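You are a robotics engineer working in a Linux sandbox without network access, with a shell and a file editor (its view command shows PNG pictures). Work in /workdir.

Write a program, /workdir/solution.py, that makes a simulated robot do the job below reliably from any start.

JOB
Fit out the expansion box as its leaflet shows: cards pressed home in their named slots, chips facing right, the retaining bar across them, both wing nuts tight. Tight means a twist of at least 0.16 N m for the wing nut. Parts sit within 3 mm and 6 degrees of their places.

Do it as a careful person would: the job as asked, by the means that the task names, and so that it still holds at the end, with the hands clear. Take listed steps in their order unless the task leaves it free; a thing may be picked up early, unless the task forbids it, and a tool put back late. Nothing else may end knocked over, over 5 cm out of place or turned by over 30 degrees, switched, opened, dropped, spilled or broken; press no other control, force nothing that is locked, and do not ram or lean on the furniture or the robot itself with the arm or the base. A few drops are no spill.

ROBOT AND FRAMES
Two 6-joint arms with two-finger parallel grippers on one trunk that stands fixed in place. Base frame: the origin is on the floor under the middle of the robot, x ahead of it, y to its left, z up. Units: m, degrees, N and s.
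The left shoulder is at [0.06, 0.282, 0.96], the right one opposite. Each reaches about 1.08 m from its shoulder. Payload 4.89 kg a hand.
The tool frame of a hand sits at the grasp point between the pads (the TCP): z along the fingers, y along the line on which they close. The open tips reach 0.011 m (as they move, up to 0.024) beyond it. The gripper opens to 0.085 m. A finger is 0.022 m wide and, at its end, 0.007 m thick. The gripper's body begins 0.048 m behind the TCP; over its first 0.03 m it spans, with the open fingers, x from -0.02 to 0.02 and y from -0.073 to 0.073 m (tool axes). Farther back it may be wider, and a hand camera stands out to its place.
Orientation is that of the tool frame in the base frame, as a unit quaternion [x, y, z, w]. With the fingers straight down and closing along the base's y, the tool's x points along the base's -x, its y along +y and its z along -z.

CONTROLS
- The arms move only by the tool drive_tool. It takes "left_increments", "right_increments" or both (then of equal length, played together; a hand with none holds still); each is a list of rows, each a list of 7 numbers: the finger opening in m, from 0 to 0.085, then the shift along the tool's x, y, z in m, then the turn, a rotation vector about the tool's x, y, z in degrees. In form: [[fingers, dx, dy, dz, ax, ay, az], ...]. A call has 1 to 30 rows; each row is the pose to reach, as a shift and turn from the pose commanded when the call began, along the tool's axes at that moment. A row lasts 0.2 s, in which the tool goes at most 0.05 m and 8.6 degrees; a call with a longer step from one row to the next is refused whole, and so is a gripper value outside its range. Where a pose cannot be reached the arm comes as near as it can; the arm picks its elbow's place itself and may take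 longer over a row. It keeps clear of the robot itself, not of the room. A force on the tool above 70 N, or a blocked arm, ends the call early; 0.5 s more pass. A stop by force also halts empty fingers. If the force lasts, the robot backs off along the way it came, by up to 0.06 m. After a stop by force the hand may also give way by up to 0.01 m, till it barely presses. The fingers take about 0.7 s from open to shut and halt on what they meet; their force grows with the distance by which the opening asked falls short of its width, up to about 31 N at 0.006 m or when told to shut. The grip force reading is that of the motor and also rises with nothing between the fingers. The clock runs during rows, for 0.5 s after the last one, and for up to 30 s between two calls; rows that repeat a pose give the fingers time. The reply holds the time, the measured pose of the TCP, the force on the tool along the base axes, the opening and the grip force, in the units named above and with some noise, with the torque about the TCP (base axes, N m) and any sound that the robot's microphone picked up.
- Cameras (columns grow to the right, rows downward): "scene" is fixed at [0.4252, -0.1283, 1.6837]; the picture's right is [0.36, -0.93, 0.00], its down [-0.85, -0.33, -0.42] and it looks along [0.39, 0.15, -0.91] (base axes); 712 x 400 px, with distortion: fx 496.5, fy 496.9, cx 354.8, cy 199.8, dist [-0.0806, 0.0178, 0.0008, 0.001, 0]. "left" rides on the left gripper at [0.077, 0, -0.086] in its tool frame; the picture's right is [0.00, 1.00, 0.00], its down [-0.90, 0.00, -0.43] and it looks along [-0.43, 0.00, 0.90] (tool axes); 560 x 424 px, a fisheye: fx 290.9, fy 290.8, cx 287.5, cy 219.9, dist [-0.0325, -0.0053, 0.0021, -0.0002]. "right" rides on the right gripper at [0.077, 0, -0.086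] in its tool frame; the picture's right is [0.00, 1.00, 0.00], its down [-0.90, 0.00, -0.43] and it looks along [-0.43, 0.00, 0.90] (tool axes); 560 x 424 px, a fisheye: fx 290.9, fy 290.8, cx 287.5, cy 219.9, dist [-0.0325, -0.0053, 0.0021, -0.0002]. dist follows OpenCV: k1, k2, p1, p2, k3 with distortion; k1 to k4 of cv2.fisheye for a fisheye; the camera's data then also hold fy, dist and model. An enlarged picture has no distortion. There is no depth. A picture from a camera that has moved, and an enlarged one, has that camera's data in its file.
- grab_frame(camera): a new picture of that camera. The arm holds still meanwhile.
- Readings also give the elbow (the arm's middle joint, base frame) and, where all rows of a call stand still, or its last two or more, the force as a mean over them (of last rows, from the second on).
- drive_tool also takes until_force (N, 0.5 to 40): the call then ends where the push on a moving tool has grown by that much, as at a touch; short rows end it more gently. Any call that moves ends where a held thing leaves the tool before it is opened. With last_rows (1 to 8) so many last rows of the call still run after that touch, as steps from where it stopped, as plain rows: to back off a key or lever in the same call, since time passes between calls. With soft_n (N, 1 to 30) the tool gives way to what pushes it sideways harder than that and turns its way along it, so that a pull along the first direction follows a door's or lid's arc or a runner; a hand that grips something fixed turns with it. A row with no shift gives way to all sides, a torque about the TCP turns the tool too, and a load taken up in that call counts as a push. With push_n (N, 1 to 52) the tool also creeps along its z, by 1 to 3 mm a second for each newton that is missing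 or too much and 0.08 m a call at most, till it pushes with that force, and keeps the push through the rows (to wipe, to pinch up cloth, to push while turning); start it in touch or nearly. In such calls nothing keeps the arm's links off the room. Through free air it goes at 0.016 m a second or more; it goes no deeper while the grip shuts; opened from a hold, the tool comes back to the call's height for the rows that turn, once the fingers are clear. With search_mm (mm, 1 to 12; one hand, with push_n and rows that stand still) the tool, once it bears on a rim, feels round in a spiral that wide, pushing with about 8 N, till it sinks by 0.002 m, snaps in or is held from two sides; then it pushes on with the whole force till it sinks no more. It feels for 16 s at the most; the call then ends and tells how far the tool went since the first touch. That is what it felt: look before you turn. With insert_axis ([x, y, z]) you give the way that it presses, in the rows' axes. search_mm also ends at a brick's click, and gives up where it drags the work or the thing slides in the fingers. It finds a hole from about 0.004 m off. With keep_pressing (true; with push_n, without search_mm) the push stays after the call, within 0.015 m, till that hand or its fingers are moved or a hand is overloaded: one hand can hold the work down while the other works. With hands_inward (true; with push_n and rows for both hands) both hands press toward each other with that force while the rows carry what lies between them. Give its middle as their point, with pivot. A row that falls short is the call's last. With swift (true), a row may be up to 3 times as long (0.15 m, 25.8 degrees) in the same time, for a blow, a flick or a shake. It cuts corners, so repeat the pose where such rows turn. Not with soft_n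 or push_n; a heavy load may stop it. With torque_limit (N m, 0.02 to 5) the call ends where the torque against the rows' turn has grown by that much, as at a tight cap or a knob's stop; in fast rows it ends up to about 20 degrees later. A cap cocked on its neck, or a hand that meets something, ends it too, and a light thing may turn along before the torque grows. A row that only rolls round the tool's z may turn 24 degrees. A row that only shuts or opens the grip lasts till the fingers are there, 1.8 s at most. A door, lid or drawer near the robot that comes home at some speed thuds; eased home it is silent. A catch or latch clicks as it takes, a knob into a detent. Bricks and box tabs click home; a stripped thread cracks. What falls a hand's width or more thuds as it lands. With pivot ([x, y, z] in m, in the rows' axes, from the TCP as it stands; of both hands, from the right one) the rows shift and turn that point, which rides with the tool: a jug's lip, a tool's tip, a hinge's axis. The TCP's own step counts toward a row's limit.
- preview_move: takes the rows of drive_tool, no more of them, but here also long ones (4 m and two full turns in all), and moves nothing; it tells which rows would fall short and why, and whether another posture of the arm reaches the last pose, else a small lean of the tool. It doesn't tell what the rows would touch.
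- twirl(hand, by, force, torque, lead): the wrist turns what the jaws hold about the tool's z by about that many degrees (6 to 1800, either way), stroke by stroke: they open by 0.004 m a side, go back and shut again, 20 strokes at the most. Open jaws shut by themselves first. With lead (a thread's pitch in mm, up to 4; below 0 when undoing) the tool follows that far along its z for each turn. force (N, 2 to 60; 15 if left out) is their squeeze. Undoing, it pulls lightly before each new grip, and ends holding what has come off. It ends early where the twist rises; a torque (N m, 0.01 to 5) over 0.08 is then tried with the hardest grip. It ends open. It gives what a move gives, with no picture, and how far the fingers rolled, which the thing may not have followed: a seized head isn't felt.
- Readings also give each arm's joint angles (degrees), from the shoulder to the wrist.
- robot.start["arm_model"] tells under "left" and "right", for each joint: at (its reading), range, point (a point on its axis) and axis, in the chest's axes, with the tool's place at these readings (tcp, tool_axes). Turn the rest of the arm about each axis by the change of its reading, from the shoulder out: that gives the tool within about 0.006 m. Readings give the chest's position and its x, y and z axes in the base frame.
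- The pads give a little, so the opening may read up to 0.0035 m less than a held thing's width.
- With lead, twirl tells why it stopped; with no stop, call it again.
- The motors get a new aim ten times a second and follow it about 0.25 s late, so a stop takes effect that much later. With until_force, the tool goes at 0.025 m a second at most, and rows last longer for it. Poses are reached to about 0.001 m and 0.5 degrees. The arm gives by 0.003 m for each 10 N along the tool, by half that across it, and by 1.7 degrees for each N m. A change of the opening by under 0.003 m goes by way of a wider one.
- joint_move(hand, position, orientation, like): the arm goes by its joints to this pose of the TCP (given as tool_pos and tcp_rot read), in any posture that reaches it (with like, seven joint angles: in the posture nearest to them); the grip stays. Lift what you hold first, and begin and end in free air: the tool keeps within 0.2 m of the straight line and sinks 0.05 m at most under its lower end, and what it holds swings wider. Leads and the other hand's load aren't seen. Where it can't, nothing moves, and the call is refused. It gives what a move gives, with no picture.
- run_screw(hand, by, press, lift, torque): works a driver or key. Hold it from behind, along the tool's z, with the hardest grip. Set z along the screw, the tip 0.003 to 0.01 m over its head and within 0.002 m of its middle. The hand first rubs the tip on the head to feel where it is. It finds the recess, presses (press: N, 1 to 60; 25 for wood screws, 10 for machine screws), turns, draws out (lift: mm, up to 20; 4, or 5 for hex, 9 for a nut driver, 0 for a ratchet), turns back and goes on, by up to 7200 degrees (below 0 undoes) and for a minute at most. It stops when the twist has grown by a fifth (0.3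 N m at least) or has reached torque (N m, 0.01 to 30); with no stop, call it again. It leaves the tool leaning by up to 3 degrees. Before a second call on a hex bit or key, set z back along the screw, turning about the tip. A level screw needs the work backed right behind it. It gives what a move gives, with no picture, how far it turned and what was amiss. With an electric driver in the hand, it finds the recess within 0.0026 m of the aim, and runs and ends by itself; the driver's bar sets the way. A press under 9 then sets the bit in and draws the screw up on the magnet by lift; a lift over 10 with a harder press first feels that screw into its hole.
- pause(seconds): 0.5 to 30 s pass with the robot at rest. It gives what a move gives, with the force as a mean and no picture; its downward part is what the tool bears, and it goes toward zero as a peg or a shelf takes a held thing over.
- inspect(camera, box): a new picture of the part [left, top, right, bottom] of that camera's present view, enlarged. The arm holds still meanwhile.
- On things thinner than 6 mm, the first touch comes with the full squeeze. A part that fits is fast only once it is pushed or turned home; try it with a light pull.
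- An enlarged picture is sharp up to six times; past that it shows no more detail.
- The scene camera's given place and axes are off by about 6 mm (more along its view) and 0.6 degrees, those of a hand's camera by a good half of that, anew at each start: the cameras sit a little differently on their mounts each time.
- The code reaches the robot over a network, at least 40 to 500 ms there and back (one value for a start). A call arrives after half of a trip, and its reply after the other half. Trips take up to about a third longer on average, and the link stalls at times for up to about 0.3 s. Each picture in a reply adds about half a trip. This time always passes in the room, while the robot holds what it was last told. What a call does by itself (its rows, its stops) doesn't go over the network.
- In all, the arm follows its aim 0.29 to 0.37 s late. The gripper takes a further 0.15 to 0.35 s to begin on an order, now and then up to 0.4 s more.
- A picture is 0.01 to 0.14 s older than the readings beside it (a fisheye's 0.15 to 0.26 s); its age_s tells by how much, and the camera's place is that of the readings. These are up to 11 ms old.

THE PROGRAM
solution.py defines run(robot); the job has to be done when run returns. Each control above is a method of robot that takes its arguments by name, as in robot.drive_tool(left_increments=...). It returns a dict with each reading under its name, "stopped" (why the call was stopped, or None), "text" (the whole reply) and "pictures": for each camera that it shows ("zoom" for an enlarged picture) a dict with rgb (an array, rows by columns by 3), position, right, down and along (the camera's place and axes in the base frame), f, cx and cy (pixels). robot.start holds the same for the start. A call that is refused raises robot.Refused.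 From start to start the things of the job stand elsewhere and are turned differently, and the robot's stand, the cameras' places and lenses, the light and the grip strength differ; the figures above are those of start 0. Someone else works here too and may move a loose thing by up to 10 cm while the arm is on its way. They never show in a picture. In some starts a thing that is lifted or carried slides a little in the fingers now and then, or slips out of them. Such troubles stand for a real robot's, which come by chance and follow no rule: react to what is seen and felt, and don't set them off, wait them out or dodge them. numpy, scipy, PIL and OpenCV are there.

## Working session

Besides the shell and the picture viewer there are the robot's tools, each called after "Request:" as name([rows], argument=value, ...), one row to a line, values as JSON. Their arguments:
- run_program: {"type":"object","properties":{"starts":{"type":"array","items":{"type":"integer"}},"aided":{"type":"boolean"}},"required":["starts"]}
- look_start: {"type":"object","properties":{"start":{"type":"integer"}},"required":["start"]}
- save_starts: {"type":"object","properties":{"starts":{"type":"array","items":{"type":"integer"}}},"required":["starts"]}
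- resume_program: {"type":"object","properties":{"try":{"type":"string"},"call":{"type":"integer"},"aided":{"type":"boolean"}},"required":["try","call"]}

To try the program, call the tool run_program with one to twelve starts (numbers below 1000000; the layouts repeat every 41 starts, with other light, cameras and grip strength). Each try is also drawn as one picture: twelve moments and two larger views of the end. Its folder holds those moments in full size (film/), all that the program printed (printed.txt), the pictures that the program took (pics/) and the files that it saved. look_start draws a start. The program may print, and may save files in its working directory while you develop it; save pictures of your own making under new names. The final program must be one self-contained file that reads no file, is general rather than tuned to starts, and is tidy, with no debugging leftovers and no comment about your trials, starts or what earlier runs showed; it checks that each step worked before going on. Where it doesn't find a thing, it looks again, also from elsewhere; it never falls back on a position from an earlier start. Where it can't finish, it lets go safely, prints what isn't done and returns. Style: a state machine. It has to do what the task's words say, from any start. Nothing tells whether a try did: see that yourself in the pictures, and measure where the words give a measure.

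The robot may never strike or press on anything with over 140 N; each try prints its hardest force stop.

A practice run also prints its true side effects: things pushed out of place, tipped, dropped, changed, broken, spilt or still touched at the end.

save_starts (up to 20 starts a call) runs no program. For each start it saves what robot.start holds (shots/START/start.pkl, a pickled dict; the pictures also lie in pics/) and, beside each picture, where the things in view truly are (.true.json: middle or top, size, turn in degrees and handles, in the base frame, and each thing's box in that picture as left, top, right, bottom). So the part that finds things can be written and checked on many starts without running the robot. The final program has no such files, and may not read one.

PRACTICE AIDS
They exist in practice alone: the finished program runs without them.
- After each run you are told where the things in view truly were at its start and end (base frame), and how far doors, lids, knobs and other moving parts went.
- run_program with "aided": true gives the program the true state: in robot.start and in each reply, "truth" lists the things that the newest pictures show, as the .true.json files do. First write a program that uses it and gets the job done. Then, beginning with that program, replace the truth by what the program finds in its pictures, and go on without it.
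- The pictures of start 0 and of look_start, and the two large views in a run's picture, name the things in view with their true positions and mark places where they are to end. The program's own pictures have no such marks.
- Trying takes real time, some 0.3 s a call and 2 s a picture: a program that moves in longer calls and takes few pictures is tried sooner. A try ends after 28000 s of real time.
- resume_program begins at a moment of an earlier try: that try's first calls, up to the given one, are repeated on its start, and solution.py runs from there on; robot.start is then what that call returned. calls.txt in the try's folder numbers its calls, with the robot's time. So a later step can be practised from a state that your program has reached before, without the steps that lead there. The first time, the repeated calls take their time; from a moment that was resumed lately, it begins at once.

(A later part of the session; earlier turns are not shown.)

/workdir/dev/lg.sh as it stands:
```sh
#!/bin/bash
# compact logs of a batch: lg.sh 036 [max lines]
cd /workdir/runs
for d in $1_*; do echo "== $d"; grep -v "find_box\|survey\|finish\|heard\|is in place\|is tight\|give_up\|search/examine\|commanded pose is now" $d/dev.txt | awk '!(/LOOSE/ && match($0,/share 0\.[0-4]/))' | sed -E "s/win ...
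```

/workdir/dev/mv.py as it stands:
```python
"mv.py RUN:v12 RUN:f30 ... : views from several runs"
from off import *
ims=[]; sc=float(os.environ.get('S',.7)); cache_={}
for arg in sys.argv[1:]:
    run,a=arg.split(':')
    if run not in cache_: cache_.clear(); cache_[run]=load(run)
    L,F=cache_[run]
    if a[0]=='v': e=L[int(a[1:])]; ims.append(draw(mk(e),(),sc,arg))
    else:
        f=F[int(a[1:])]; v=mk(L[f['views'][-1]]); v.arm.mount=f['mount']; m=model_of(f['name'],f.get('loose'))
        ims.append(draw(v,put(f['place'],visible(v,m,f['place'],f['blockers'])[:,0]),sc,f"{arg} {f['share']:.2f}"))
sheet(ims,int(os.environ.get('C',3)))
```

Request:
run_program(starts=[3,17,2,9,12,15,19,21], aided=true)

```text
start 3: the program ran to its end; ended at 254 s after 150 calls; force stops 0; side effects: none; picture: runs/038_start3/film.png
truly, at the start (base frame, m): expansion box middle [0.799, -0.015, 0.8], turned -97.0 degrees; retaining bar middle [0.776, 0.179, 0.759], turned 4.0 degrees; memory card middle [0.801, -0.34, 0.788], turned -86.0 degrees; video card middle [0.793, -0.23, 0.788], turned 94.0 degrees; sound card middle [0.803, -0.376, 0.788], turned -86.0 degrees; disk card middle [0.795, -0.268, 0.788], turned -86.0 degrees; printer card middle [0.798, -0.302, 0.788], turned 94.0 degrees; wing nut middle [0.782, 0.342, 0.748], turned 32.0 degrees; wing nut middle [0.979, 0.222, 0.748], turned 35.0 degrees; bar rest middle [0.776, 0.179, 0.747], turned -86.0 degrees; card holder middle [0.798, -0.303, 0.752], turned -86.0 degrees; expansion box leaflet middle [0.968, -0.065, 0.889], turned -90.0 degrees; microswitch middle [0.583, -0.69, 0.745], turned 70.0 degrees
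truly, at the end (base frame, m): expansion box middle [0.799, -0.015, 0.8], turned -97.0 degrees; retaining bar middle [0.776, 0.179, 0.759], turned 4.0 degrees; memory card middle [0.911, -0.114, 0.781], turned 1.0 degrees; video card middle [0.793, -0.23, 0.788], turned 94.0 degrees; sound card middle [0.803, -0.376, 0.788], turned -86.0 degrees; disk card middle [0.795, -0.268, 0.788], turned -86.0 degrees; printer card middle [0.798, -0.302, 0.788], turned 94.0 degrees; wing nut middle [0.782, 0.342, 0.748], turned 32.0 degrees; wing nut middle [0.979, 0.222, 0.748], turned 35.0 degrees; expansion box leaflet middle [0.968, -0.065, 0.889], turned -90.0 degrees; card holder middle [0.798, -0.303, 0.752], turned -86.0 degrees; folded club t-shirt middle [0.532, 0.588, 0.771], turned -89.0 degrees; folded club t-shirt middle [0.535, 0.592, 0.75], turned -91.0 degrees; bar rest middle [0.776, 0.179, 0.747], turned -86.0 degrees
3 troubles; left: ['memory card', 'video card', 'sound card', 'disk card', 'printer card'] [253.5, 150] 45 views 365s real

start 17: the program ran to its end; ended at 1242 s after 648 calls; force stops 0; side effects: xb sound on the floor; xb sound was dropped, not set down; xb video was dropped, not set down; picture: runs/038_start17/film.png
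truly, at the start (base frame, m): expansion box middle [0.494, -0.524, 0.8], turned -127.0 degrees; retaining bar middle [0.649, -0.354, 0.759], turned -42.0 degrees; memory card middle [0.251, -0.693, 0.788], turned -125.0 degrees; video card middle [0.314, -0.603, 0.788], turned 55.0 degrees; sound card middle [0.23, -0.722, 0.788], turned -125.0 degrees; disk card middle [0.292, -0.634, 0.788], turned -125.0 degrees; printer card middle [0.273, -0.662, 0.788], turned 55.0 degrees; wing nut middle [0.742, -0.206, 0.748], turned -49.0 degrees; wing nut middle [0.779, -0.3, 0.748], turned -116.0 degrees; stick shaft middle [-0.075, -0.993, 0.788], turned -135.0 degrees; card holder middle [0.272, -0.663, 0.752], turned -125.0 degrees; gate plate middle [-0.103, -0.964, 0.761], turned -135.0 degrees; parts rest middle [-0.091, -0.977, 0.749], turned -135.0 degrees; folded club t-shirt middle [0.721, 0.11, 0.771], turned -134.0 degrees; bar rest middle [0.649, -0.354, 0.747], turned -132.0 degrees; folded club t-shirt middle [0.726, 0.11, 0.75], turned -136.0 degrees
truly, at the end (base frame, m): expansion box middle [0.494, -0.524, 0.8], turned -127.0 degrees; retaining bar middle [0.649, -0.354, 0.759], turned -42.0 degrees; memory card middle [0.544, -0.472, 0.801], turned -127.0 degrees; video card middle [0.523, -0.501, 0.801], turned -127.0 degrees; sound card middle [0.3, -0.086, 0.004], turned -81.0 degrees; disk card middle [0.293, -0.634, 0.788], turned -125.0 degrees; printer card middle [0.243, -0.681, 0.769], turned 63.0 degrees; wing nut middle [0.742, -0.206, 0.748], turned -49.0 degrees; wing nut middle [0.779, -0.3, 0.748], turned -116.0 degrees; bar rest middle [0.649, -0.354, 0.747], turned -132.0 degrees; expansion box leaflet middle [0.579, -0.676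, 0.889], turned -134.0 degrees; folded club t-shirt middle [0.721, 0.11, 0.771], turned -134.0 degrees; folded club t-shirt middle [0.726, 0.11, 0.75], turned -136.0 degrees
8 troubles; left: ['sound card', 'disk card', 'printer card'] [1241.5, 648] 144 views 1394s real

start 2: the program ran to its end; ended at 1352 s after 727 calls; force stops 0; side effects: xb sound on the floor; xb sound was dropped, not set down; xb memory was dropped, not set down; picture: runs/038_start2/film.png
truly, at the start (base frame, m): expansion box middle [0.767, 0.0, 0.8], turned -85.0 degrees; retaining bar middle [0.719, 0.186, 0.759], turned 17.0 degrees; memory card middle [0.783, -0.309, 0.788], turned -100.0 degrees; video card middle [0.802, -0.201, 0.788], turned 80.0 degrees; sound card middle [0.777, -0.345, 0.788], turned -100.0 degrees; disk card middle [0.796, -0.239, 0.788], turned -100.0 degrees; printer card middle [0.79, -0.272, 0.788], turned 80.0 degrees; wing nut middle [0.776, 0.292, 0.748], turned 145.0 degrees; wing nut middle [0.82, 0.418, 0.748], turned 149.0 degrees; bar rest middle [0.719, 0.186, 0.747], turned -73.0 degrees; card holder middle [0.79, -0.273, 0.752], turned -100.0 degrees; microswitch middle [0.533, -0.64, 0.745], turned 70.0 degrees; expansion box leaflet middle [0.931, 0.0, 0.889], turned -90.0 degrees
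truly, at the end (base frame, m): expansion box middle [0.767, 0.0, 0.8], turned -85.0 degrees; retaining bar middle [0.719, 0.186, 0.759], turned 17.0 degrees; memory card middle [0.806, -0.029, 0.795], turned -175.0 degrees; video card middle [0.772, 0.037, 0.801], turned -85.0 degrees; sound card middle [0.531, -0.274, 0.005], turned 57.0 degrees; disk card middle [0.796, -0.239, 0.788], turned -100.0 degrees; printer card middle [0.79, -0.272, 0.788], turned 80.0 degrees; wing nut middle [0.776, 0.292, 0.748], turned 145.0 degrees; wing nut middle [0.82, 0.418, 0.748], turned 149.0 degrees; bar rest middle [0.719, 0.186, 0.747], turned -73.0 degrees; folded club t-shirt middle [0.482, 0.638, 0.771], turned -89.0 degrees; folded club t-shirt middle [0.485, 0.642, 0.75], turned -91.0 degrees; microswitch middle [0.533, -0.64, 0.745], turned 70.0 degrees
11 troubles; left: ['sound card', 'disk card', 'printer card'] [1351.9, 727] 170 views 1490s real

start 9: the program ran to its end; ended at 1342 s after 579 calls; force stops 0; side effects: xb video was dropped, not set down; xb memory was dropped, not set down; picture: runs/038_start9/film.png
truly, at the start (base frame, m): expansion box middle [0.763, -0.102, 0.8], turned -82.0 degrees; retaining bar middle [0.826, 0.115, 0.759], turned -4.0 degrees; memory card middle [0.823, -0.433, 0.788], turned -88.0 degrees; video card middle [0.818, -0.322, 0.788], turned 92.0 degrees; sound card middle [0.825, -0.469, 0.788], turned -88.0 degrees; disk card middle [0.82, -0.361, 0.788], turned -88.0 degrees; printer card middle [0.822, -0.394, 0.788], turned 92.0 degrees; wing nut middle [0.867, 0.186, 0.748], turned -161.0 degrees; wing nut middle [0.942, 0.244, 0.748], turned -115.0 degrees; card holder middle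 [0.822, -0.395, 0.752], turned -88.0 degrees; bar rest middle [0.826, 0.115, 0.747], turned -94.0 degrees; expansion box leaflet middle [0.984, -0.153, 0.889], turned -93.0 degrees; microswitch middle [0.583, -0.74, 0.745], turned 70.0 degrees
truly, at the end (base frame, m): expansion box middle [0.763, -0.102, 0.8], turned -82.0 degrees; retaining bar middle [0.826, 0.115, 0.759], turned -4.0 degrees; memory card middle [0.761, -0.03, 0.801], turned -82.0 degrees; video card middle [0.781, -0.15, 0.781], turned -168.0 degrees; sound card middle [0.825, -0.469, 0.788], turned -88.0 degrees; disk card middle [0.82, -0.361, 0.788], turned -88.0 degrees; printer card middle [0.822, -0.394, 0.788], turned 92.0 degrees; wing nut middle [0.867, 0.186, 0.748], turned -161.0 degrees; wing nut middle [0.942, 0.244, 0.748], turned -115.0 degrees; expansion box leaflet middle [0.984, -0.153, 0.889], turned -93.0 degrees; card holder middle [0.822, -0.396, 0.752], turned -88.0 degrees; bar rest middle [0.826, 0.115, 0.747], turned -94.0 degrees; folded club t-shirt middle [0.532, 0.538, 0.771], turned -89.0 degrees; folded club t-shirt middle [0.535, 0.542, 0.75], turned -91.0 degrees
12 troubles; left: ['video card', 'sound card', 'disk card', 'printer card'] [1341.8, 579] 113 views 1511s real

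start 12: the program ran to its end; ended at 1354 s after 703 calls; force stops 0; side effects: xb video was dropped, not set down; xb sound was dropped, not set down; xb disk was dropped, not set down; picture: runs/038_start12/film.png
truly, at the start (base frame, m): expansion box middle [0.858, -0.084, 0.8], turned -101.0 degrees; retaining bar middle [0.858, 0.107, 0.759], turned -11.0 degrees; memory card middle [0.813, -0.406, 0.788], turned -99.0 degrees; video card middle [0.829, -0.297, 0.788], turned 81.0 degrees; sound card middle [0.807, -0.442, 0.788], turned -99.0 degrees; disk card middle [0.824, -0.335, 0.788], turned -99.0 degrees; printer card middle [0.819, -0.368, 0.788], turned 81.0 degrees; wing nut middle [0.837, 0.265, 0.748], turned -65.0 degrees; wing nut middle [0.889, 0.182, 0.748], turned 58.0 degrees; bar rest middle [0.858, 0.107, 0.747], turned -101.0 degrees; card holder middle [0.818, -0.37, 0.752], turned -99.0 degrees; expansion box leaflet middle [1.041, -0.066, 0.889], turned -89.0 degrees
truly, at the end (base frame, m): expansion box middle [0.858, -0.084, 0.8], turned -101.0 degrees; retaining bar middle [0.858, 0.107, 0.759], turned -11.0 degrees; memory card middle [0.88, -0.015, 0.802], turned -101.0 degrees; video card middle [0.873, -0.05, 0.802], turned -101.0 degrees; sound card middle [0.866, -0.086, 0.801], turned -101.0 degrees; disk card middle [0.859, -0.135, 0.781], turned 173.0 degrees; printer card middle [0.819, -0.368, 0.788], turned 81.0 degrees; wing nut middle [0.837, 0.265, 0.748], turned -65.0 degrees; wing nut middle [0.889, 0.182, 0.748], turned 58.0 degrees; card holder middle [0.818, -0.37, 0.752], turned -99.0 degrees; expansion box leaflet middle [1.041, -0.066, 0.889], turned -89.0 degrees;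 bar rest middle [0.858, 0.107, 0.747], turned -101.0 degrees
14 troubles; left: ['disk card', 'printer card'] [1353.8, 703] 143 views 1786s real

start 15: the program ran to its end; ended at 333 s after 181 calls; force stops 0; side effects: xb memory is still touched; picture: runs/038_start15/film.png
truly, at the start (base frame, m): expansion box middle [0.476, -0.495, 0.8], turned -42.0 degrees; retaining bar middle [0.582, -0.377, 0.759], turned -75.0 degrees; memory card middle [0.273, -0.639, 0.788], turned -130.0 degrees; video card middle [0.345, -0.555, 0.788], turned 50.0 degrees; sound card middle [0.25, -0.667, 0.788], turned -130.0 degrees; disk card middle [0.32, -0.584, 0.788], turned -130.0 degrees; printer card middle [0.298, -0.61, 0.788], turned 50.0 degrees; wing nut middle [0.703, -0.282, 0.748], turned -88.0 degrees; wing nut middle [0.812, -0.325, 0.748], turned 119.0 degrees; stick shaft middle [-0.075, -0.993, 0.788], turned -135.0 degrees; gate plate middle [-0.103, -0.964, 0.761], turned -135.0 degrees; parts rest middle [-0.091, -0.977, 0.749], turned -135.0 degrees; card holder middle [0.297, -0.611, 0.752], turned -130.0 degrees; folded club t-shirt middle [0.721, 0.11, 0.771], turned -134.0 degrees
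truly, at the end (base frame, m): expansion box middle [0.476, -0.495, 0.8], turned -42.0 degrees; retaining bar middle [0.582, -0.377, 0.759], turned -75.0 degrees; memory card middle [0.427, -0.526, 0.946], turned 80.0 degrees; video card middle [0.345, -0.554, 0.788], turned 50.0 degrees; sound card middle [0.25, -0.667, 0.788], turned -130.0 degrees; disk card middle [0.319, -0.585, 0.788], turned -130.0 degrees; printer card middle [0.298, -0.61, 0.788], turned 50.0 degrees; wing nut middle [0.703, -0.282, 0.748], turned -88.0 degrees; wing nut middle [0.812, -0.325, 0.748], turned 119.0 degrees; expansion box leaflet middle [0.582, -0.672, 0.889], turned -136.0 degrees; card holder middle [0.297, -0.611, 0.752], turned -130.0 degrees; bar rest middle [0.582, -0.377, 0.747], turned -165.0 degrees
12 troubles; left: ['memory card', 'video card', 'sound card', 'disk card', 'printer card'] [333.1, 181] 37 views 365s real

start 19: the program ran to its end; ended at 1322 s after 729 calls; force stops 0; side effects: xb disk is still touched; xb disk was dropped, not set down; xb sound was dropped, not set down; xb memory was dropped, not set down; xb video was dropped, not set down; picture: runs/038_start19/film.png
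truly, at the start (base frame, m): expansion box middle [0.724, -0.086, 0.8], turned -78.0 degrees; retaining bar middle [0.743, 0.105, 0.759], turned -6.0 degrees; memory card middle [0.691, -0.384, 0.788], turned -98.0 degrees; video card middle [0.707, -0.275, 0.788], turned 82.0 degrees; sound card middle [0.686, -0.42, 0.788], turned -98.0 degrees; disk card middle [0.701, -0.313, 0.788], turned -98.0 degrees; printer card middle [0.697, -0.347, 0.788], turned 82.0 degrees; wing nut middle [0.802, 0.225, 0.748], turned 138.0 degrees; wing nut middle [0.908, 0.233, 0.748], turned 15.0 degrees; card holder middle [0.696, -0.348, 0.752], turned -98.0 degrees; bar rest middle [0.743, 0.105, 0.747], turned -96.0 degrees
truly, at the end (base frame, m): expansion box middle [0.724, -0.086, 0.8], turned -78.0 degrees; retaining bar middle [0.743, 0.105, 0.759], turned -6.0 degrees; memory card middle [0.718, -0.014, 0.801], turned -78.0 degrees; video card middle [0.725, -0.049, 0.801], turned -78.0 degrees; sound card middle [0.733, -0.084, 0.802], turned -78.0 degrees; disk card middle [0.749, -0.113, 0.892], turned -95.0 degrees; printer card middle [0.697, -0.347, 0.788], turned 82.0 degrees; wing nut middle [0.802, 0.225, 0.748], turned 138.0 degrees; wing nut middle [0.908, 0.233, 0.748], turned 15.0 degrees; expansion box leaflet middle [0.936, -0.076, 0.889], turned -91.0 degrees; bar rest middle [0.743, 0.105, 0.747], turned -96.0 degrees; card holder middle [0.696, -0.349, 0.752], turned -98.0 degrees; microswitch middle [0.533, -0.739, 0.745], turned 70.0 degrees
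9 troubles; left: ['disk card', 'printer card'] [1322.4, 729] 138 views 1426s real

start 21: the program ran to its end; ended at 1313 s after 652 calls; force stops 0; side effects: xb sound is still touched; picture: runs/038_start21/film.png
truly, at the start (base frame, m): expansion box middle [0.735, -0.055, 0.8], turned -74.0 degrees; retaining bar middle [0.739, 0.129, 0.759], turned 9.0 degrees; memory card middle [0.737, -0.349, 0.788], turned -80.0 degrees; video card middle [0.718, -0.24, 0.788], turned 100.0 degrees; sound card middle [0.744, -0.384, 0.788], turned -80.0 degrees; disk card middle [0.725, -0.278, 0.788], turned -80.0 degrees; printer card middle [0.731, -0.311, 0.788], turned 100.0 degrees; wing nut middle [0.639, 0.255, 0.748], turned 124.0 degrees; wing nut middle [0.791, 0.234, 0.748], turned 101.0 degrees; bar rest middle [0.739, 0.129, 0.747], turned -81.0 degrees; card holder middle [0.731, -0.312, 0.752], turned -80.0 degrees; microswitch middle [0.533, -0.689, 0.745], turned 70.0 degrees; expansion box leaflet middle [0.938, -0.045, 0.889], turned -89.0 degrees
truly, at the end (base frame, m): expansion box middle [0.735, -0.055, 0.8], turned -74.0 degrees; retaining bar middle [0.739, 0.129, 0.759], turned 9.0 degrees; memory card middle [0.723, 0.017, 0.801], turned -74.0 degrees; video card middle [0.737, -0.036, 0.785], turned 12.0 degrees; sound card middle [0.722, -0.1, 0.899], turned 0.0 degrees; disk card middle [0.725, -0.278, 0.788], turned -80.0 degrees; printer card middle [0.731, -0.311, 0.788], turned 100.0 degrees; wing nut middle [0.639, 0.255, 0.748], turned 124.0 degrees; wing nut middle [0.791, 0.234, 0.748], turned 101.0 degrees; expansion box leaflet middle [0.938, -0.045, 0.889], turned -89.0 degrees; bar rest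 middle [0.739, 0.129, 0.747], turned -81.0 degrees; card holder middle [0.731, -0.312, 0.752], turned -80.0 degrees; folded club t-shirt middle [0.482, 0.588, 0.771], turned -89.0 degrees; folded club t-shirt middle [0.485, 0.592, 0.75], turned -91.0 degrees
16 troubles; left: ['sound card', 'disk card', 'printer card'] [1313.0, 652] 131 views 1663s real
```

```bash
cd /workdir/dev; sed -i 's/| grep -v "lies where no\\|is not to be found"/| grep -v "lies where no\\|is not to be found\\|hand_over [a-z]* [a-z]* [a-z]*$\\|side_views\\|read_card\\|take True\\|had to be pushed\\|^[0-9]*s shove [a-z]* [a-z]* [a-z]*$"/' lg.sh; ./lg.sh 038 42 | awk '/== /{n++} n==2||n==4||n==5||n==7'
```

```text
== 038_start15
165s T carry DROPPED on purpose
181s LOOSE fit24 v32-34 memory card share 0.98 err [ 0.0 -0.4 -0.7] yaw 1.7 tilt 94.0/94 19s
181s grasp memory card right mk w16 at [-1.8 21.0 -8.0] lean 90 cost 1.15 world lean 11 11s
221s meeting [ 483.3 -521.9 919.5] tilt 130 mk w4 at [ 0.0 0.0 -55.0] lean 180 cost 0.20 gap 18 9s
270s meeting [ 471.8 -529.5 970.4] tilt 104 firm w12 at [ -0.0 -10.0 -25.3] lean 30 cost 0.10 gap 18 6s
275s left hand out of reach, approached as far as the arm can: row 9 (row 9: the arm would meet the other arm; short by 0.024 m and 8.0
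275s T hand_over the left arm: a move fell short
279s meeting [ 471.8 -529.5 970.4] tilt 104 firm w12 at [ -0.0 -10.0 -25.3] lean 30 cost 0.10 gap 18 5s
283s left hand out of reach, approached as far as the arm can: row 4 (row 4: the arm would meet the other arm; short by 0.013 m and 6.0
283s T hand_over the left arm: a move fell short
287s meeting [ 471.8 -529.5 970.4] tilt 104 firm w12 at [ -0.0 -10.0 -25.3] lean 30 cost 0.10 gap 18 3s
291s left hand out of reach, approached as far as the arm can: row 4 (row 4: the arm would meet the other arm; short by 0.014 m and 6.0
291s T hand_over the left arm: a move fell short
295s meeting [ 471.8 -529.5 970.4] tilt 104 firm w12 at [ -0.0 -10.0 -25.3] lean 30 cost 0.10 gap 18 1s
299s left hand out of reach, approached as far as the arm can: row 4 (row 4: the arm would meet the other arm; short by 0.015 m and 6.0
299s T hand_over the left arm: a move fell short
303s meeting [ 471.8 -529.5 970.4] tilt 104 firm w12 at [ -0.0 -10.0 -25.3] lean 30 cost 0.10 gap 18 4s
307s left hand out of reach, approached as far as the arm can: row 4 (row 4: the arm would meet the other arm; short by 0.015 m and 6.0
307s T hand_over the left arm: a move fell short
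313s left hand out of reach, approached as far as the arm can: row 3 (row 3: the arm would meet the other arm; short by 0.007 m and 0.0
315s left hand out of reach, approached as far as the arm can: row 1 (row 1: the arm would meet the other arm; short by 0.005 m and 1.0
315s T recover the left arm: a move fell short
319s left hand out of reach, approached as far as the arm can: row 1 (row 1: the arm would meet the other arm; short by 0.033 m and 0.0
324s left hand out of reach, approached as far as the arm can: row 1 (row 1: the arm would meet the other arm; short by 0.034 m and 0.0
329s left hand out of reach, approached as far as the arm can: row 1 (row 1: the arm would meet the other arm; short by 0.031 m and 0.0
333s left hand out of reach, approached as far as the arm can: row 1 (row 1: the arm would meet the other arm; short by 0.032 m and 0.0
== 038_start19
192s T carry DROPPED on purpose
209s LOOSE fit30 v38-40 memory card share 0.92 err [-0.2 -0.1 -0.5] yaw -0.0 tilt 22.7/23 20s
209s grasp memory card right mk w53 at [-4.4 0.0 -9.5] lean 30 cost 0.62 world lean 7 26s
259s meeting [ 708.1 -107.5 987.3] tilt 52 mk w4 at [ -0.0 -33.0 -55.5] lean 90 cost 0.29 gap 18 6s
290s meeting [ 729.0 -114.0 994.3] tilt 45 firm w12 at [ 0.0 0.0 -28.0] lean 0 cost 0.10 gap 18 3s
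325s T carry DROPPED on purpose
342s LOOSE fit41 v47-49 memory card share 0.98 err [-0.2 0.1 -0.2] yaw 0.6 tilt 50.5/51 25s
342s grasp memory card right mk w53 at [-0.6 0.0 -7.4] lean 45 cost 0.60 world lean 5 4s
376s meeting [ 699.8 -101.7 978.7] tilt 60 mk w4 at [ -0.0 -33.0 -55.5] lean 90 cost 0.29 gap 18 5s
407s meeting [ 729.0 -114.0 994.3] tilt 45 firm w12 at [ 0.0 0.0 -28.0] lean 0 cost 0.10 gap 18 2s
496s fit52 v63 pick/measure right video card share 0.81 moved [-6.2 0.1 0.1] [ 0.0 -0.0 0.2] err [-0.3 -2.5 -0.3] yaw 0.2 tilt 0.5/3
515s T carry DROPPED on purpose
534s LOOSE fit60 v65-67 video card share 0.94 err [ 0.0 -0.3 0.3] yaw 0.0 tilt 64.7/65 18s
534s grasp video card right mk w53 at [-1.8 0.0 -7.5] lean 75 cost 0.63 world lean 15 2s
571s meeting [724.3 -59.2 969.7] tilt 37 firm w12 at [ 0.0 0.0 -33.0] lean 0 cost 0.00 gap 7 8s
611s T carry DROPPED on purpose
635s LOOSE fit72 v75-77 video card share 0.88 err [-0.6 0.4 -0.7] yaw 0.1 tilt 30.4/31 18s
635s grasp video card right mk w53 at [ 4.4 0.0 -9.5] lean 30 cost 0.62 world lean 14 4s
684s meeting [ 750.4 -112.4 986.8] tilt 52 mk w4 at [ -0.0 -33.0 -55.5] lean 90 cost 0.29 gap 18 6s
718s meeting [ 728.5 -114.0 993.8] tilt 45 firm w12 at [ 0.0 0.0 -33.0] lean 0 cost 0.00 gap 18 3s
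828s T carry DROPPED on purpose
843s LOOSE fit91 v93-95 sound card share 0.92 err [-0.3 0.3 0.3] yaw 0.1 tilt 22.0/22 38s
843s grasp sound card right mk w53 at [-0.5 0.0 -7.2] lean 30 cost 0.58 world lean 8 6s
879s meeting [ 708.0 -107.6 987.1] tilt 52 mk w4 at [ -0.0 -33.0 -55.5] lean 90 cost 0.29 gap 18 8s
914s meeting [ 728.9 -114.1 994.2] tilt 45 firm w12 at [ 0.0 0.0 -33.0] lean 0 cost 0.00 gap 18 5s
926s fit94 v100 hand_over/measure_held/measure right sound card share 0.94 moved [-2.6 3.0 3.6] [ 0.1 -0.4 0.6] err [-0.6 -0.7 1.9] yaw
949s T carry DROPPED on purpose
979s take False width 21.8/12.0 [ 0.2 0.3 -0.4]
979s T pick the disk card was not gripped
996s LOOSE fit105 v106-108 disk card share 1.00 err [-0.2 0.0 -0.1] yaw 0.1 tilt 3.2/3 22s
1027s LOOSE fit113 v110-112 printer card share 1.00 err [-0.6 -0.1 -0.2] yaw 0.1 tilt 2.8/3 29s
1027s grasp disk card right mk w53 at [-3.5 0.0 -4.2] lean 0 cost 0.68 world lean 3 5s
1062s meeting [ 729.1 -113.9 994.1] tilt 45 mk w4 at [ -0.0 -33.0 -55.5] lean 90 cost 0.29 gap 18 5s
1098s meeting [ 728.5 -118.7 990.0] tilt 55 firm w12 at [ 0.0 8.6 -31.5] lean 20 cost 0.00 gap 18 7s
1111s fit116 v117 hand_over/measure_held/measure right disk card share 0.90 moved [-2.2 -1.7 1.2] [ 2.5 -0.3 0.3] err [-0.8 -2.1 -1.0] 
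1138s T carry DROPPED on purpose
1162s LOOSE fit126 v122-124 disk card share 0.85 err [-0.5 -0.4 -0.3] yaw 0.0 tilt 90.9/91 18s
1162s grasp disk card right mk w12 at [-0.0 -5.0 -8.0] lean 90 cost 0.26 world lean 43 0s
1192s meeting [ 729.1 -114.1 934.1] tilt 135 mk w4 at [ 0.0 0.0 -55.0] lean 180 cost 0.20 gap 18 1s
1227s meeting [ 745.7 -123.2 960.5] tilt 105 firm w12 at [ 0.0 12.5 -29.7] lean 30 cost 0.00 gap 18 4s
1266s T carry DROPPED on purpose
1290s LOOSE fit139 v134-136 disk card share 0.90 err [-0.3 0.4 0.2] yaw -0.3 tilt 129.5/130 12s
== 038_start2
201s T carry DROPPED on purpose
216s LOOSE fit30 v38-40 memory card share 0.94 err [ 0.4 -0.3 0.2] yaw 0.2 tilt 12.8/13 42s
216s grasp memory card right mk w12 at [ -0.0 -21.0 -14.0] lean 0 cost 0.48 world lean 13 17s
259s meeting [775.6 -29.3 994.2] tilt 45 mk w4 at [ -0.0 -33.0 -55.5] lean 90 cost 0.29 gap 18 3s
278s meeting [775.6 -30.3 993.7] tilt 47 mk w4 at [ -0.0 -33.0 -55.5] lean 90 cost 0.29 gap 18 5s
313s meeting [775.6 -29.3 994.2] tilt 45 firm w12 at [ 0.0 0.0 -28.0] lean 0 cost 0.10 gap 18 6s
348s T carry DROPPED on purpose
387s LOOSE fit42 v52-54 memory card share 0.92 err [-0.3 0.4 0.2] yaw 0.7 tilt 100.0/100 13s
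387s grasp memory card left mk w16 at [ 1.8 21.0 -8.0] lean 90 cost 1.15 world lean 28 2s
422s take False width 28.2/16.0 [ 0.1 0.3 -0.3]
422s T pick the memory card was not gripped
495s NOT FOUND memory card [[0.808, -0.035, 0.795] -175.0 101
542s LOOSE fit60 v70-72 memory card share 0.91 err [-0.2 -0.3 0.4] yaw 0.6 tilt 101.5/101 25s
542s grasp memory card right mk w16 at [ 1.8 21.0 -8.0] lean 90 cost 1.15 world lean 28 4s
584s take False width 27.8/16.0 [ 0.1 0.1 -0.2]
584s T pick the memory card was not gripped
669s NOT FOUND memory card [[0.811, -0.026, 0.797] -175.0 101
747s NOT FOUND memory card [[0.811, -0.026, 0.797] -175.0 101
750s SKIPPED memory card
776s T carry DROPPED on purpose
793s LOOSE fit88 v96-98 video card share 0.96 err [ 0.2 -0.2 0.3] yaw -1.3 tilt 77.2/77 39s
793s grasp video card right mk w53 at [ 1.8 0.0 -7.5] lean 75 cost 0.63 world lean 23 2s
831s meeting [775.5 27.3 969.6] tilt 37 firm w12 at [ 0.0 0.0 -33.0] lean 0 cost 0.00 gap 7 11s
868s T carry DROPPED on purpose
892s LOOSE fit100 v106-108 video card share 0.95 err [0.3 0.5 0.3] yaw 0.5 tilt 90.0/90 26s
892s grasp video card left mk w53 at [-1.8 0.0 -8.0] lean 90 cost 0.61 world lean 5 1s
927s meeting [775.9 -29.4 962.4] tilt 45 firm w12 at [ 0.0 0.0 -22.0] lean 0 cost 0.30 gap 15 5s
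1023s T carry DROPPED on purpose
1039s LOOSE fit118 v122-124 sound card share 0.94 err [-0.2 -0.0 0.3] yaw -0.5 tilt 17.1/17 22s
1039s grasp sound card right mk w53 at [-0.8 0.0 -4.8] lean 15 cost 0.68 world lean 2 1s
1075s meeting [764.2 -28.3 992.5] tilt 47 mk w4 at [ -0.0 -33.0 -55.5] lean 90 cost 0.29 gap 18 3s
1100s meeting [775.3 -29.3 994.3] tilt 45 firm w12 at [ 0.0 0.0 -33.0] lean 0 cost 0.00 gap 18 5s
1135s T carry DROPPED on purpose
1181s NOT FOUND sound card [[0.531, -0.274, 0.005] 57.0 88
1240s NOT FOUND sound card [[0.531, -0.274, 0.005] 57.0 88
1296s NOT FOUND sound card [[0.531, -0.274, 0.005] 57.0 88
1352s NOT FOUND sound card [[0.531, -0.274, 0.005] 57.0 88
== 038_start3
195s T carry DROPPED on purpose
211s LOOSE fit30 v38-40 memory card share 1.00 err [ 1.4 -0.1 0.1] yaw -0.1 tilt 151.1/153 26s
211s NO GRASP memory card
211s NO SHOVE
254s LOOSE fit38 v42-44 memory card share 1.00 err [ 1.6 0.1 -0.4] yaw 0.0 tilt 151.0/153 23s
254s NO GRASP memory card
254s NO SHOVE
```

```bash
cd /workdir/dev; ./lg.sh 038 200 | awk '/== /{n++} n==1||n==3||n==6||n==8' | grep -v "meeting\|measure_held\|grasp [a-z]* card [a-z]* firm" | cut -c1-120
```

```text
== 038_start12
195s T carry DROPPED on purpose
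230s T carry DROPPED on purpose
257s LOOSE fit35 v45-47 video card share 1.04 err [-0.1 -0.6 0.6] yaw 0.0 tilt 37.9/38 33s
257s grasp video card right mk w53 at [ 0.5 0.0 -7.2] lean 30 cost 0.58 world lean 36 14s
368s T carry DROPPED on purpose
395s T carry DROPPED on purpose
410s LOOSE fit49 v58-60 sound card share 0.99 err [-0.1 0.3 -0.1] yaw 0.4 tilt 108.2/108 15s
410s grasp sound card right mk w53 at [5.1 0.0 7.6] lean 105 cost 0.68 world lean 3 0s
542s T carry DROPPED on purpose
569s LOOSE fit63 v72-74 sound card share 0.95 err [-0.2 0.4 0.1] yaw -0.0 tilt 39.8/40 23s
676s T carry DROPPED on purpose
692s LOOSE fit80 v86-88 disk card share 1.03 err [ 0.3 -0.1 0.2] yaw 0.2 tilt 65.7/65 24s
692s grasp disk card right mk w53 at [-1.8 0.0 -7.5] lean 75 cost 0.63 world lean 9 0s
802s T carry DROPPED on purpose
829s LOOSE fit93 v98-100 disk card share 0.88 err [ 0.3 0.2 -0.0] yaw -0.5 tilt 95.7/96 23s
829s NO GRASP disk card
829s shove plan left from [ 829.8 -179.2 802.9] lean 20 by [-17.3 10.0 0.0] 164s
913s LOOSE fit103 v105-107 disk card share 0.83 err [0.4 0.2 0.3] yaw 0.5 tilt 95.5/95 27s
913s NO GRASP disk card
913s shove plan right from [ 831.4 -121.4 807.5] lean 20 by [-33.0 0.0 0.0] 135s
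988s LOOSE fit113 v112-114 disk card share 0.82 err [-0.1 0.3 0.4] yaw -0.8 tilt 95.9/96 12s
988s NO GRASP disk card
988s shove plan left from [ 811.6 -182.4 805.5] lean 20 by [ 0.0 20.0 0.0] 16s
1072s LOOSE fit123 v119-121 disk card share 0.90 err [ 0.4 -0.1 0.3] yaw 0.2 tilt 95.8/96 18s
1072s NO GRASP disk card
1072s shove plan right from [ 793.5 -130.1 808.0] lean 20 by [17.3 10.0 0.0] 46s
1145s LOOSE fit133 v126-128 disk card share 0.83 err [ 0.4 -0.3 0.2] yaw 0.4 tilt 95.7/96 8s
1145s NO GRASP disk card
1145s shove plan right from [ 832.3 -121.0 805.2] lean 20 by [-17.3 -10.0 0.0] 34s
1218s LOOSE fit143 v133-135 disk card share 0.84 err [-0.2 0.3 0.7] yaw 0.5 tilt 96.9/97 8s
1218s NO GRASP disk card
1218s shove plan left from [ 830.8 -181.2 806.6] lean 40 by [-17.3 10.0 0.0] 13s
1298s LOOSE fit153 v140-142 disk card share 0.86 err [ 0.0 -0.2 0.5] yaw -0.6 tilt 96.6/96 8s
1298s NO GRASP disk card
1298s shove plan left from [ 830.7 -180.1 806.3] lean 40 by [-17.3 10.0 0.0] 18s
== 038_start17
164s T carry DROPPED on purpose
190s LOOSE fit24 v34-36 memory card share 0.99 err [-0.4 0.1 -0.5] yaw 0.0 tilt 26.6/26 38s
228s T carry DROPPED on purpose
250s LOOSE fit35 v42-44 memory card share 0.91 err [-0.6 -0.4 0.2] yaw -0.5 tilt 24.9/25 23s
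250s grasp memory card right mk w53 at [ 0.5 0.0 -7.2] lean 30 cost 0.58 world lean 5 14s
487s T carry DROPPED on purpose
511s LOOSE fit58 v66-68 video card share 0.94 err [-0.6 -0.5 -0.3] yaw 0.3 tilt 52.7/53 24s
511s grasp video card right mk w12 at [ 0.0 21.3 -15.6] lean 45 cost 0.19 world lean 27 1s
625s T carry DROPPED on purpose
650s LOOSE fit71 v77-79 video card share 0.92 err [-0.8 -0.6 0.6] yaw -0.2 tilt 60.8/61 23s
650s grasp video card right mk w12 at [ 0.0 8.8 -13.0] lean 45 cost 0.34 world lean 44 1s
674s fit72 v80 pick/measure right video card share 1.00 moved [0.1 0.4 0.8] [ 0.3 -0.1 -0.0] err [-1.5 -1.0 1.2] yaw -0.
876s T carry DROPPED on purpose
891s LOOSE fit93 v99-101 sound card share 1.00 err [-0.1 -0.3 0.1] yaw 6.4 tilt 88.6/88 28s
891s grasp sound card right mk w53 at [-1.8 0.0 -7.5] lean 75 cost 0.63 world lean 14 0s
1033s T carry DROPPED on purpose
1081s NOT FOUND sound card [[0.3, -0.086, 0.004] -81.0 86
1134s NOT FOUND sound card [[0.3, -0.086, 0.004] -81.0 86
1190s NOT FOUND sound card [[0.3, -0.086, 0.004] -81.0 86
1242s NOT FOUND sound card [[0.3, -0.086, 0.004] -81.0 86
== 038_start21
196s T carry DROPPED on purpose
212s LOOSE fit30 v38-40 memory card share 1.00 err [-0.1 0.1 0.4] yaw 0.3 tilt 3.4/3 29s
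246s T carry DROPPED on purpose
261s LOOSE fit39 v43-45 memory card share 0.98 err [-0.4 0.0 0.2] yaw 0.3 tilt 3.4/3 24s
370s T carry DROPPED on purpose
392s LOOSE fit56 v57-59 video card share 1.00 err [-0.0 0.3 0.3] yaw 0.1 tilt 94.0/94 11s
392s NO GRASP video card
392s shove plan right from [790.7 -94.0 801.1] lean 40 by [ 0.0 33.0 0.0] 12s
472s LOOSE fit66 v64-66 video card share 0.93 err [-0.3 -0.5 -0.4] yaw 1.1 tilt 97.4/98 14s
472s NO GRASP video card
472s shove plan left from [740.6 -63.4 791.0] lean 20 by [ 17.3 -10.0 0.0] 12s
530s LOOSE fit74 v68-70 video card share 0.81 err [-0.1 0.6 0.3] yaw -2.1 tilt 98.6/98 21s
530s NO GRASP video card
530s shove plan right from [757.1 -13.3 799.8] lean 20 by [ 10.0 -17.3 0.0] 12s
609s LOOSE fit84 v75-77 video card share 0.99 err [0.5 0.3 0.4] yaw 0.3 tilt 97.5/98 27s
609s NO GRASP video card
609s shove plan left from [747.5 -96.6 782.9] lean 0 by [10.0 17.3 0.0] 11s
685s LOOSE fit94 v82-84 video card share 0.89 err [-0.4 0.5 -0.2] yaw -1.8 tilt 98.7/98 19s
685s NO GRASP video card
685s shove plan left from [ 731.9 -112.2 771.1] lean 0 by [-10.0 17.3 0.0] 17s
757s LOOSE fit104 v89-91 video card share 0.84 err [-0.9 0.7 -0.0] yaw -3.3 tilt 98.3/97 36s
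757s NO GRASP video card
757s shove plan right from [777.4 -79.1 786.8] lean 0 by [-17.3 10.0 0.0] 88s
838s LOOSE fit114 v96-98 video card share 0.92 err [-0.5 0.4 0.0] yaw 0.5 tilt 97.1/97 15s
838s NO GRASP video card
838s shove plan left from [730.5 -80.5 784.1] lean 0 by [48.0 0.0 0.0] 79s
908s LOOSE fit122 v100-102 video card share 0.87 err [-0.8 0.9 -0.5] yaw -4.8 tilt 100.7/99 12s
908s NO GRASP video card
908s shove plan left from [728.1 -48.2 787.4] lean 20 by [ 34.0 -58.9 0.0] 41s
972s LOOSE fit130 v104-106 video card share 0.92 err [0.1 0.4 0.3] yaw -2.8 tilt 98.5/98 8s
972s NO GRASP video card
972s shove plan right from [775.5 -80.2 786.3] lean 0 by [-17.3 10.0 0.0] 25s
1047s LOOSE fit140 v111-113 video card share 0.92 err [ 0.3 -0.3 0.3] yaw 0.6 tilt 97.1/97 10s
1047s NO GRASP video card
1047s shove plan left from [728.3 -81.3 783.6] lean 0 by [48.0 0.0 0.0] 48s
1122s LOOSE fit148 v115-117 video card share 0.87 err [-0.7 0.9 -0.6] yaw -3.9 tilt 99.8/98 12s
1122s NO GRASP video card
1122s shove plan left from [797.9 -4.9 808.0] lean 20 by [-10.0 -17.3 0.0] 27s
1198s LOOSE fit158 v122-124 video card share 0.88 err [-0.7 0.6 -0.2] yaw -2.7 tilt 101.2/100 7s
1198s NO GRASP video card
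1198s shove plan left from [758.5 -87.9 794.3] lean 0 by [ 0.0 20.0 0.0] 19s
1246s SKIPPED video card
1271s T carry DROPPED on purpose
1287s LOOSE fit167 v127-129 sound card share 0.89 err [ 0.0 0.5 -0.0] yaw -0.2 tilt 79.9/80 8s
1287s grasp sound card right mk w53 at [ 1.8 0.0 -7.5] lean 75 cost 0.63 world lean 11 0s
== 038_start9
266s T carry DROPPED on purpose
285s LOOSE fit30 v42-44 memory card share 0.99 err [ 0.1 0.4 -0.4] yaw 0.5 tilt 180.0/180 11s
285s grasp memory card right mk w4 at [ 0.0 39.7 -55.0] lean 180 cost 0.33 world lean 0 8s
323s take False width 22.9/4.5 [ 0.1 -0.3 0.1]
323s T pick the memory card was not gripped
349s LOOSE fit39 v48-50 memory card share 0.98 err [ 0.2 0.6 -0.6] yaw 0.4 tilt 179.9/180 26s
380s LOOSE fit47 v52-54 sound card share 0.93 err [-0.5 -0.2 -0.3] yaw 0.6 tilt 3.2/3 16s
380s grasp memory card right mk w4 at [ 0.0 39.7 -68.0] lean 180 cost 0.67 world lean 0 1s
481s T carry DROPPED on purpose
502s LOOSE fit57 v59-61 memory card share 0.99 err [-0.4 -0.3 0.4] yaw 0.6 tilt 88.1/89 17s
502s grasp memory card left mk w53 at [ 1.8 0.0 -8.0] lean 90 cost 0.61 world lean 2 0s
546s T hand_over the memory card slipped out of the left hand
569s LOOSE fit66 v64-66 memory card share 0.97 err [-0.3 0.2 -0.7] yaw 1.1 tilt 85.0/85 24s
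569s grasp memory card left mk w53 at [ 1.8 0.0 -8.0] lean 90 cost 0.61 world lean 5 0s
750s T carry DROPPED on purpose
769s LOOSE fit84 v80-82 video card share 1.04 err [ 0.0 -0.1 -0.3] yaw 0.2 tilt 67.3/67 20s
769s grasp video card right mk w53 at [ -2.6 0.0 -12.1] lean 75 cost 0.64 world lean 8 1s
855s T carry DROPPED on purpose
895s LOOSE fit96 v90-92 video card share 0.94 err [-0.4 -0.1 -0.2] yaw -0.2 tilt 96.0/96 37s
895s NO GRASP video card
895s shove plan left from [ 785.3 -112.4 782.6] lean 0 by [-20.0 0.0 0.0] 106s
983s LOOSE fit104 v94-96 video card share 0.87 err [0.0 0.3 0.3] yaw -0.4 tilt 97.0/97 28s
983s NO GRASP video card
983s shove plan right from [ 741.5 -173.7 811.9] lean 40 by [-10.0 17.3 0.0] 39s
1060s LOOSE fit112 v98-100 video card share 0.89 err [-0.0 0.4 0.2] yaw -0.2 tilt 96.9/97 14s
1060s NO GRASP video card
1060s shove plan left from [ 788.0 -110.9 781.2] lean 0 by [-20.0 0.0 0.0] 33s
1145s LOOSE fit120 v102-104 video card share 0.88 err [-0.2 -0.4 0.2] yaw -0.2 tilt 97.3/97 11s
1145s NO GRASP video card
1145s shove plan left from [ 787.3 -110.8 781.5] lean 0 by [-20.0 0.0 0.0] 15s
1228s LOOSE fit128 v106-108 video card share 0.88 err [-0.0 -0.0 0.2] yaw -0.4 tilt 97.2/97 13s
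1228s NO GRASP video card
1228s shove plan right from [ 741.5 -173.4 811.9] lean 40 by [-10.0 17.3 0.0] 23s
1298s LOOSE fit136 v110-112 video card share 0.91 err [-0.1 -0.1 0.1] yaw -0.1 tilt 97.0/97 11s
1298s NO GRASP video card
1298s shove plan right from [ 741.3 -173.4 811.5] lean 40 by [-10.0 17.3 0.0] 13s
```

```bash
cd /workdir/dev; S=0.65 C=3 python3 mv.py 038_start12:v98 038_start21:v57 038_start9:v90 038_start12:v99 038_start21:v58 038_start9:v91 038_start2:v52 038_start2:v53 038_start3:v38
```

```text
(no output)
```

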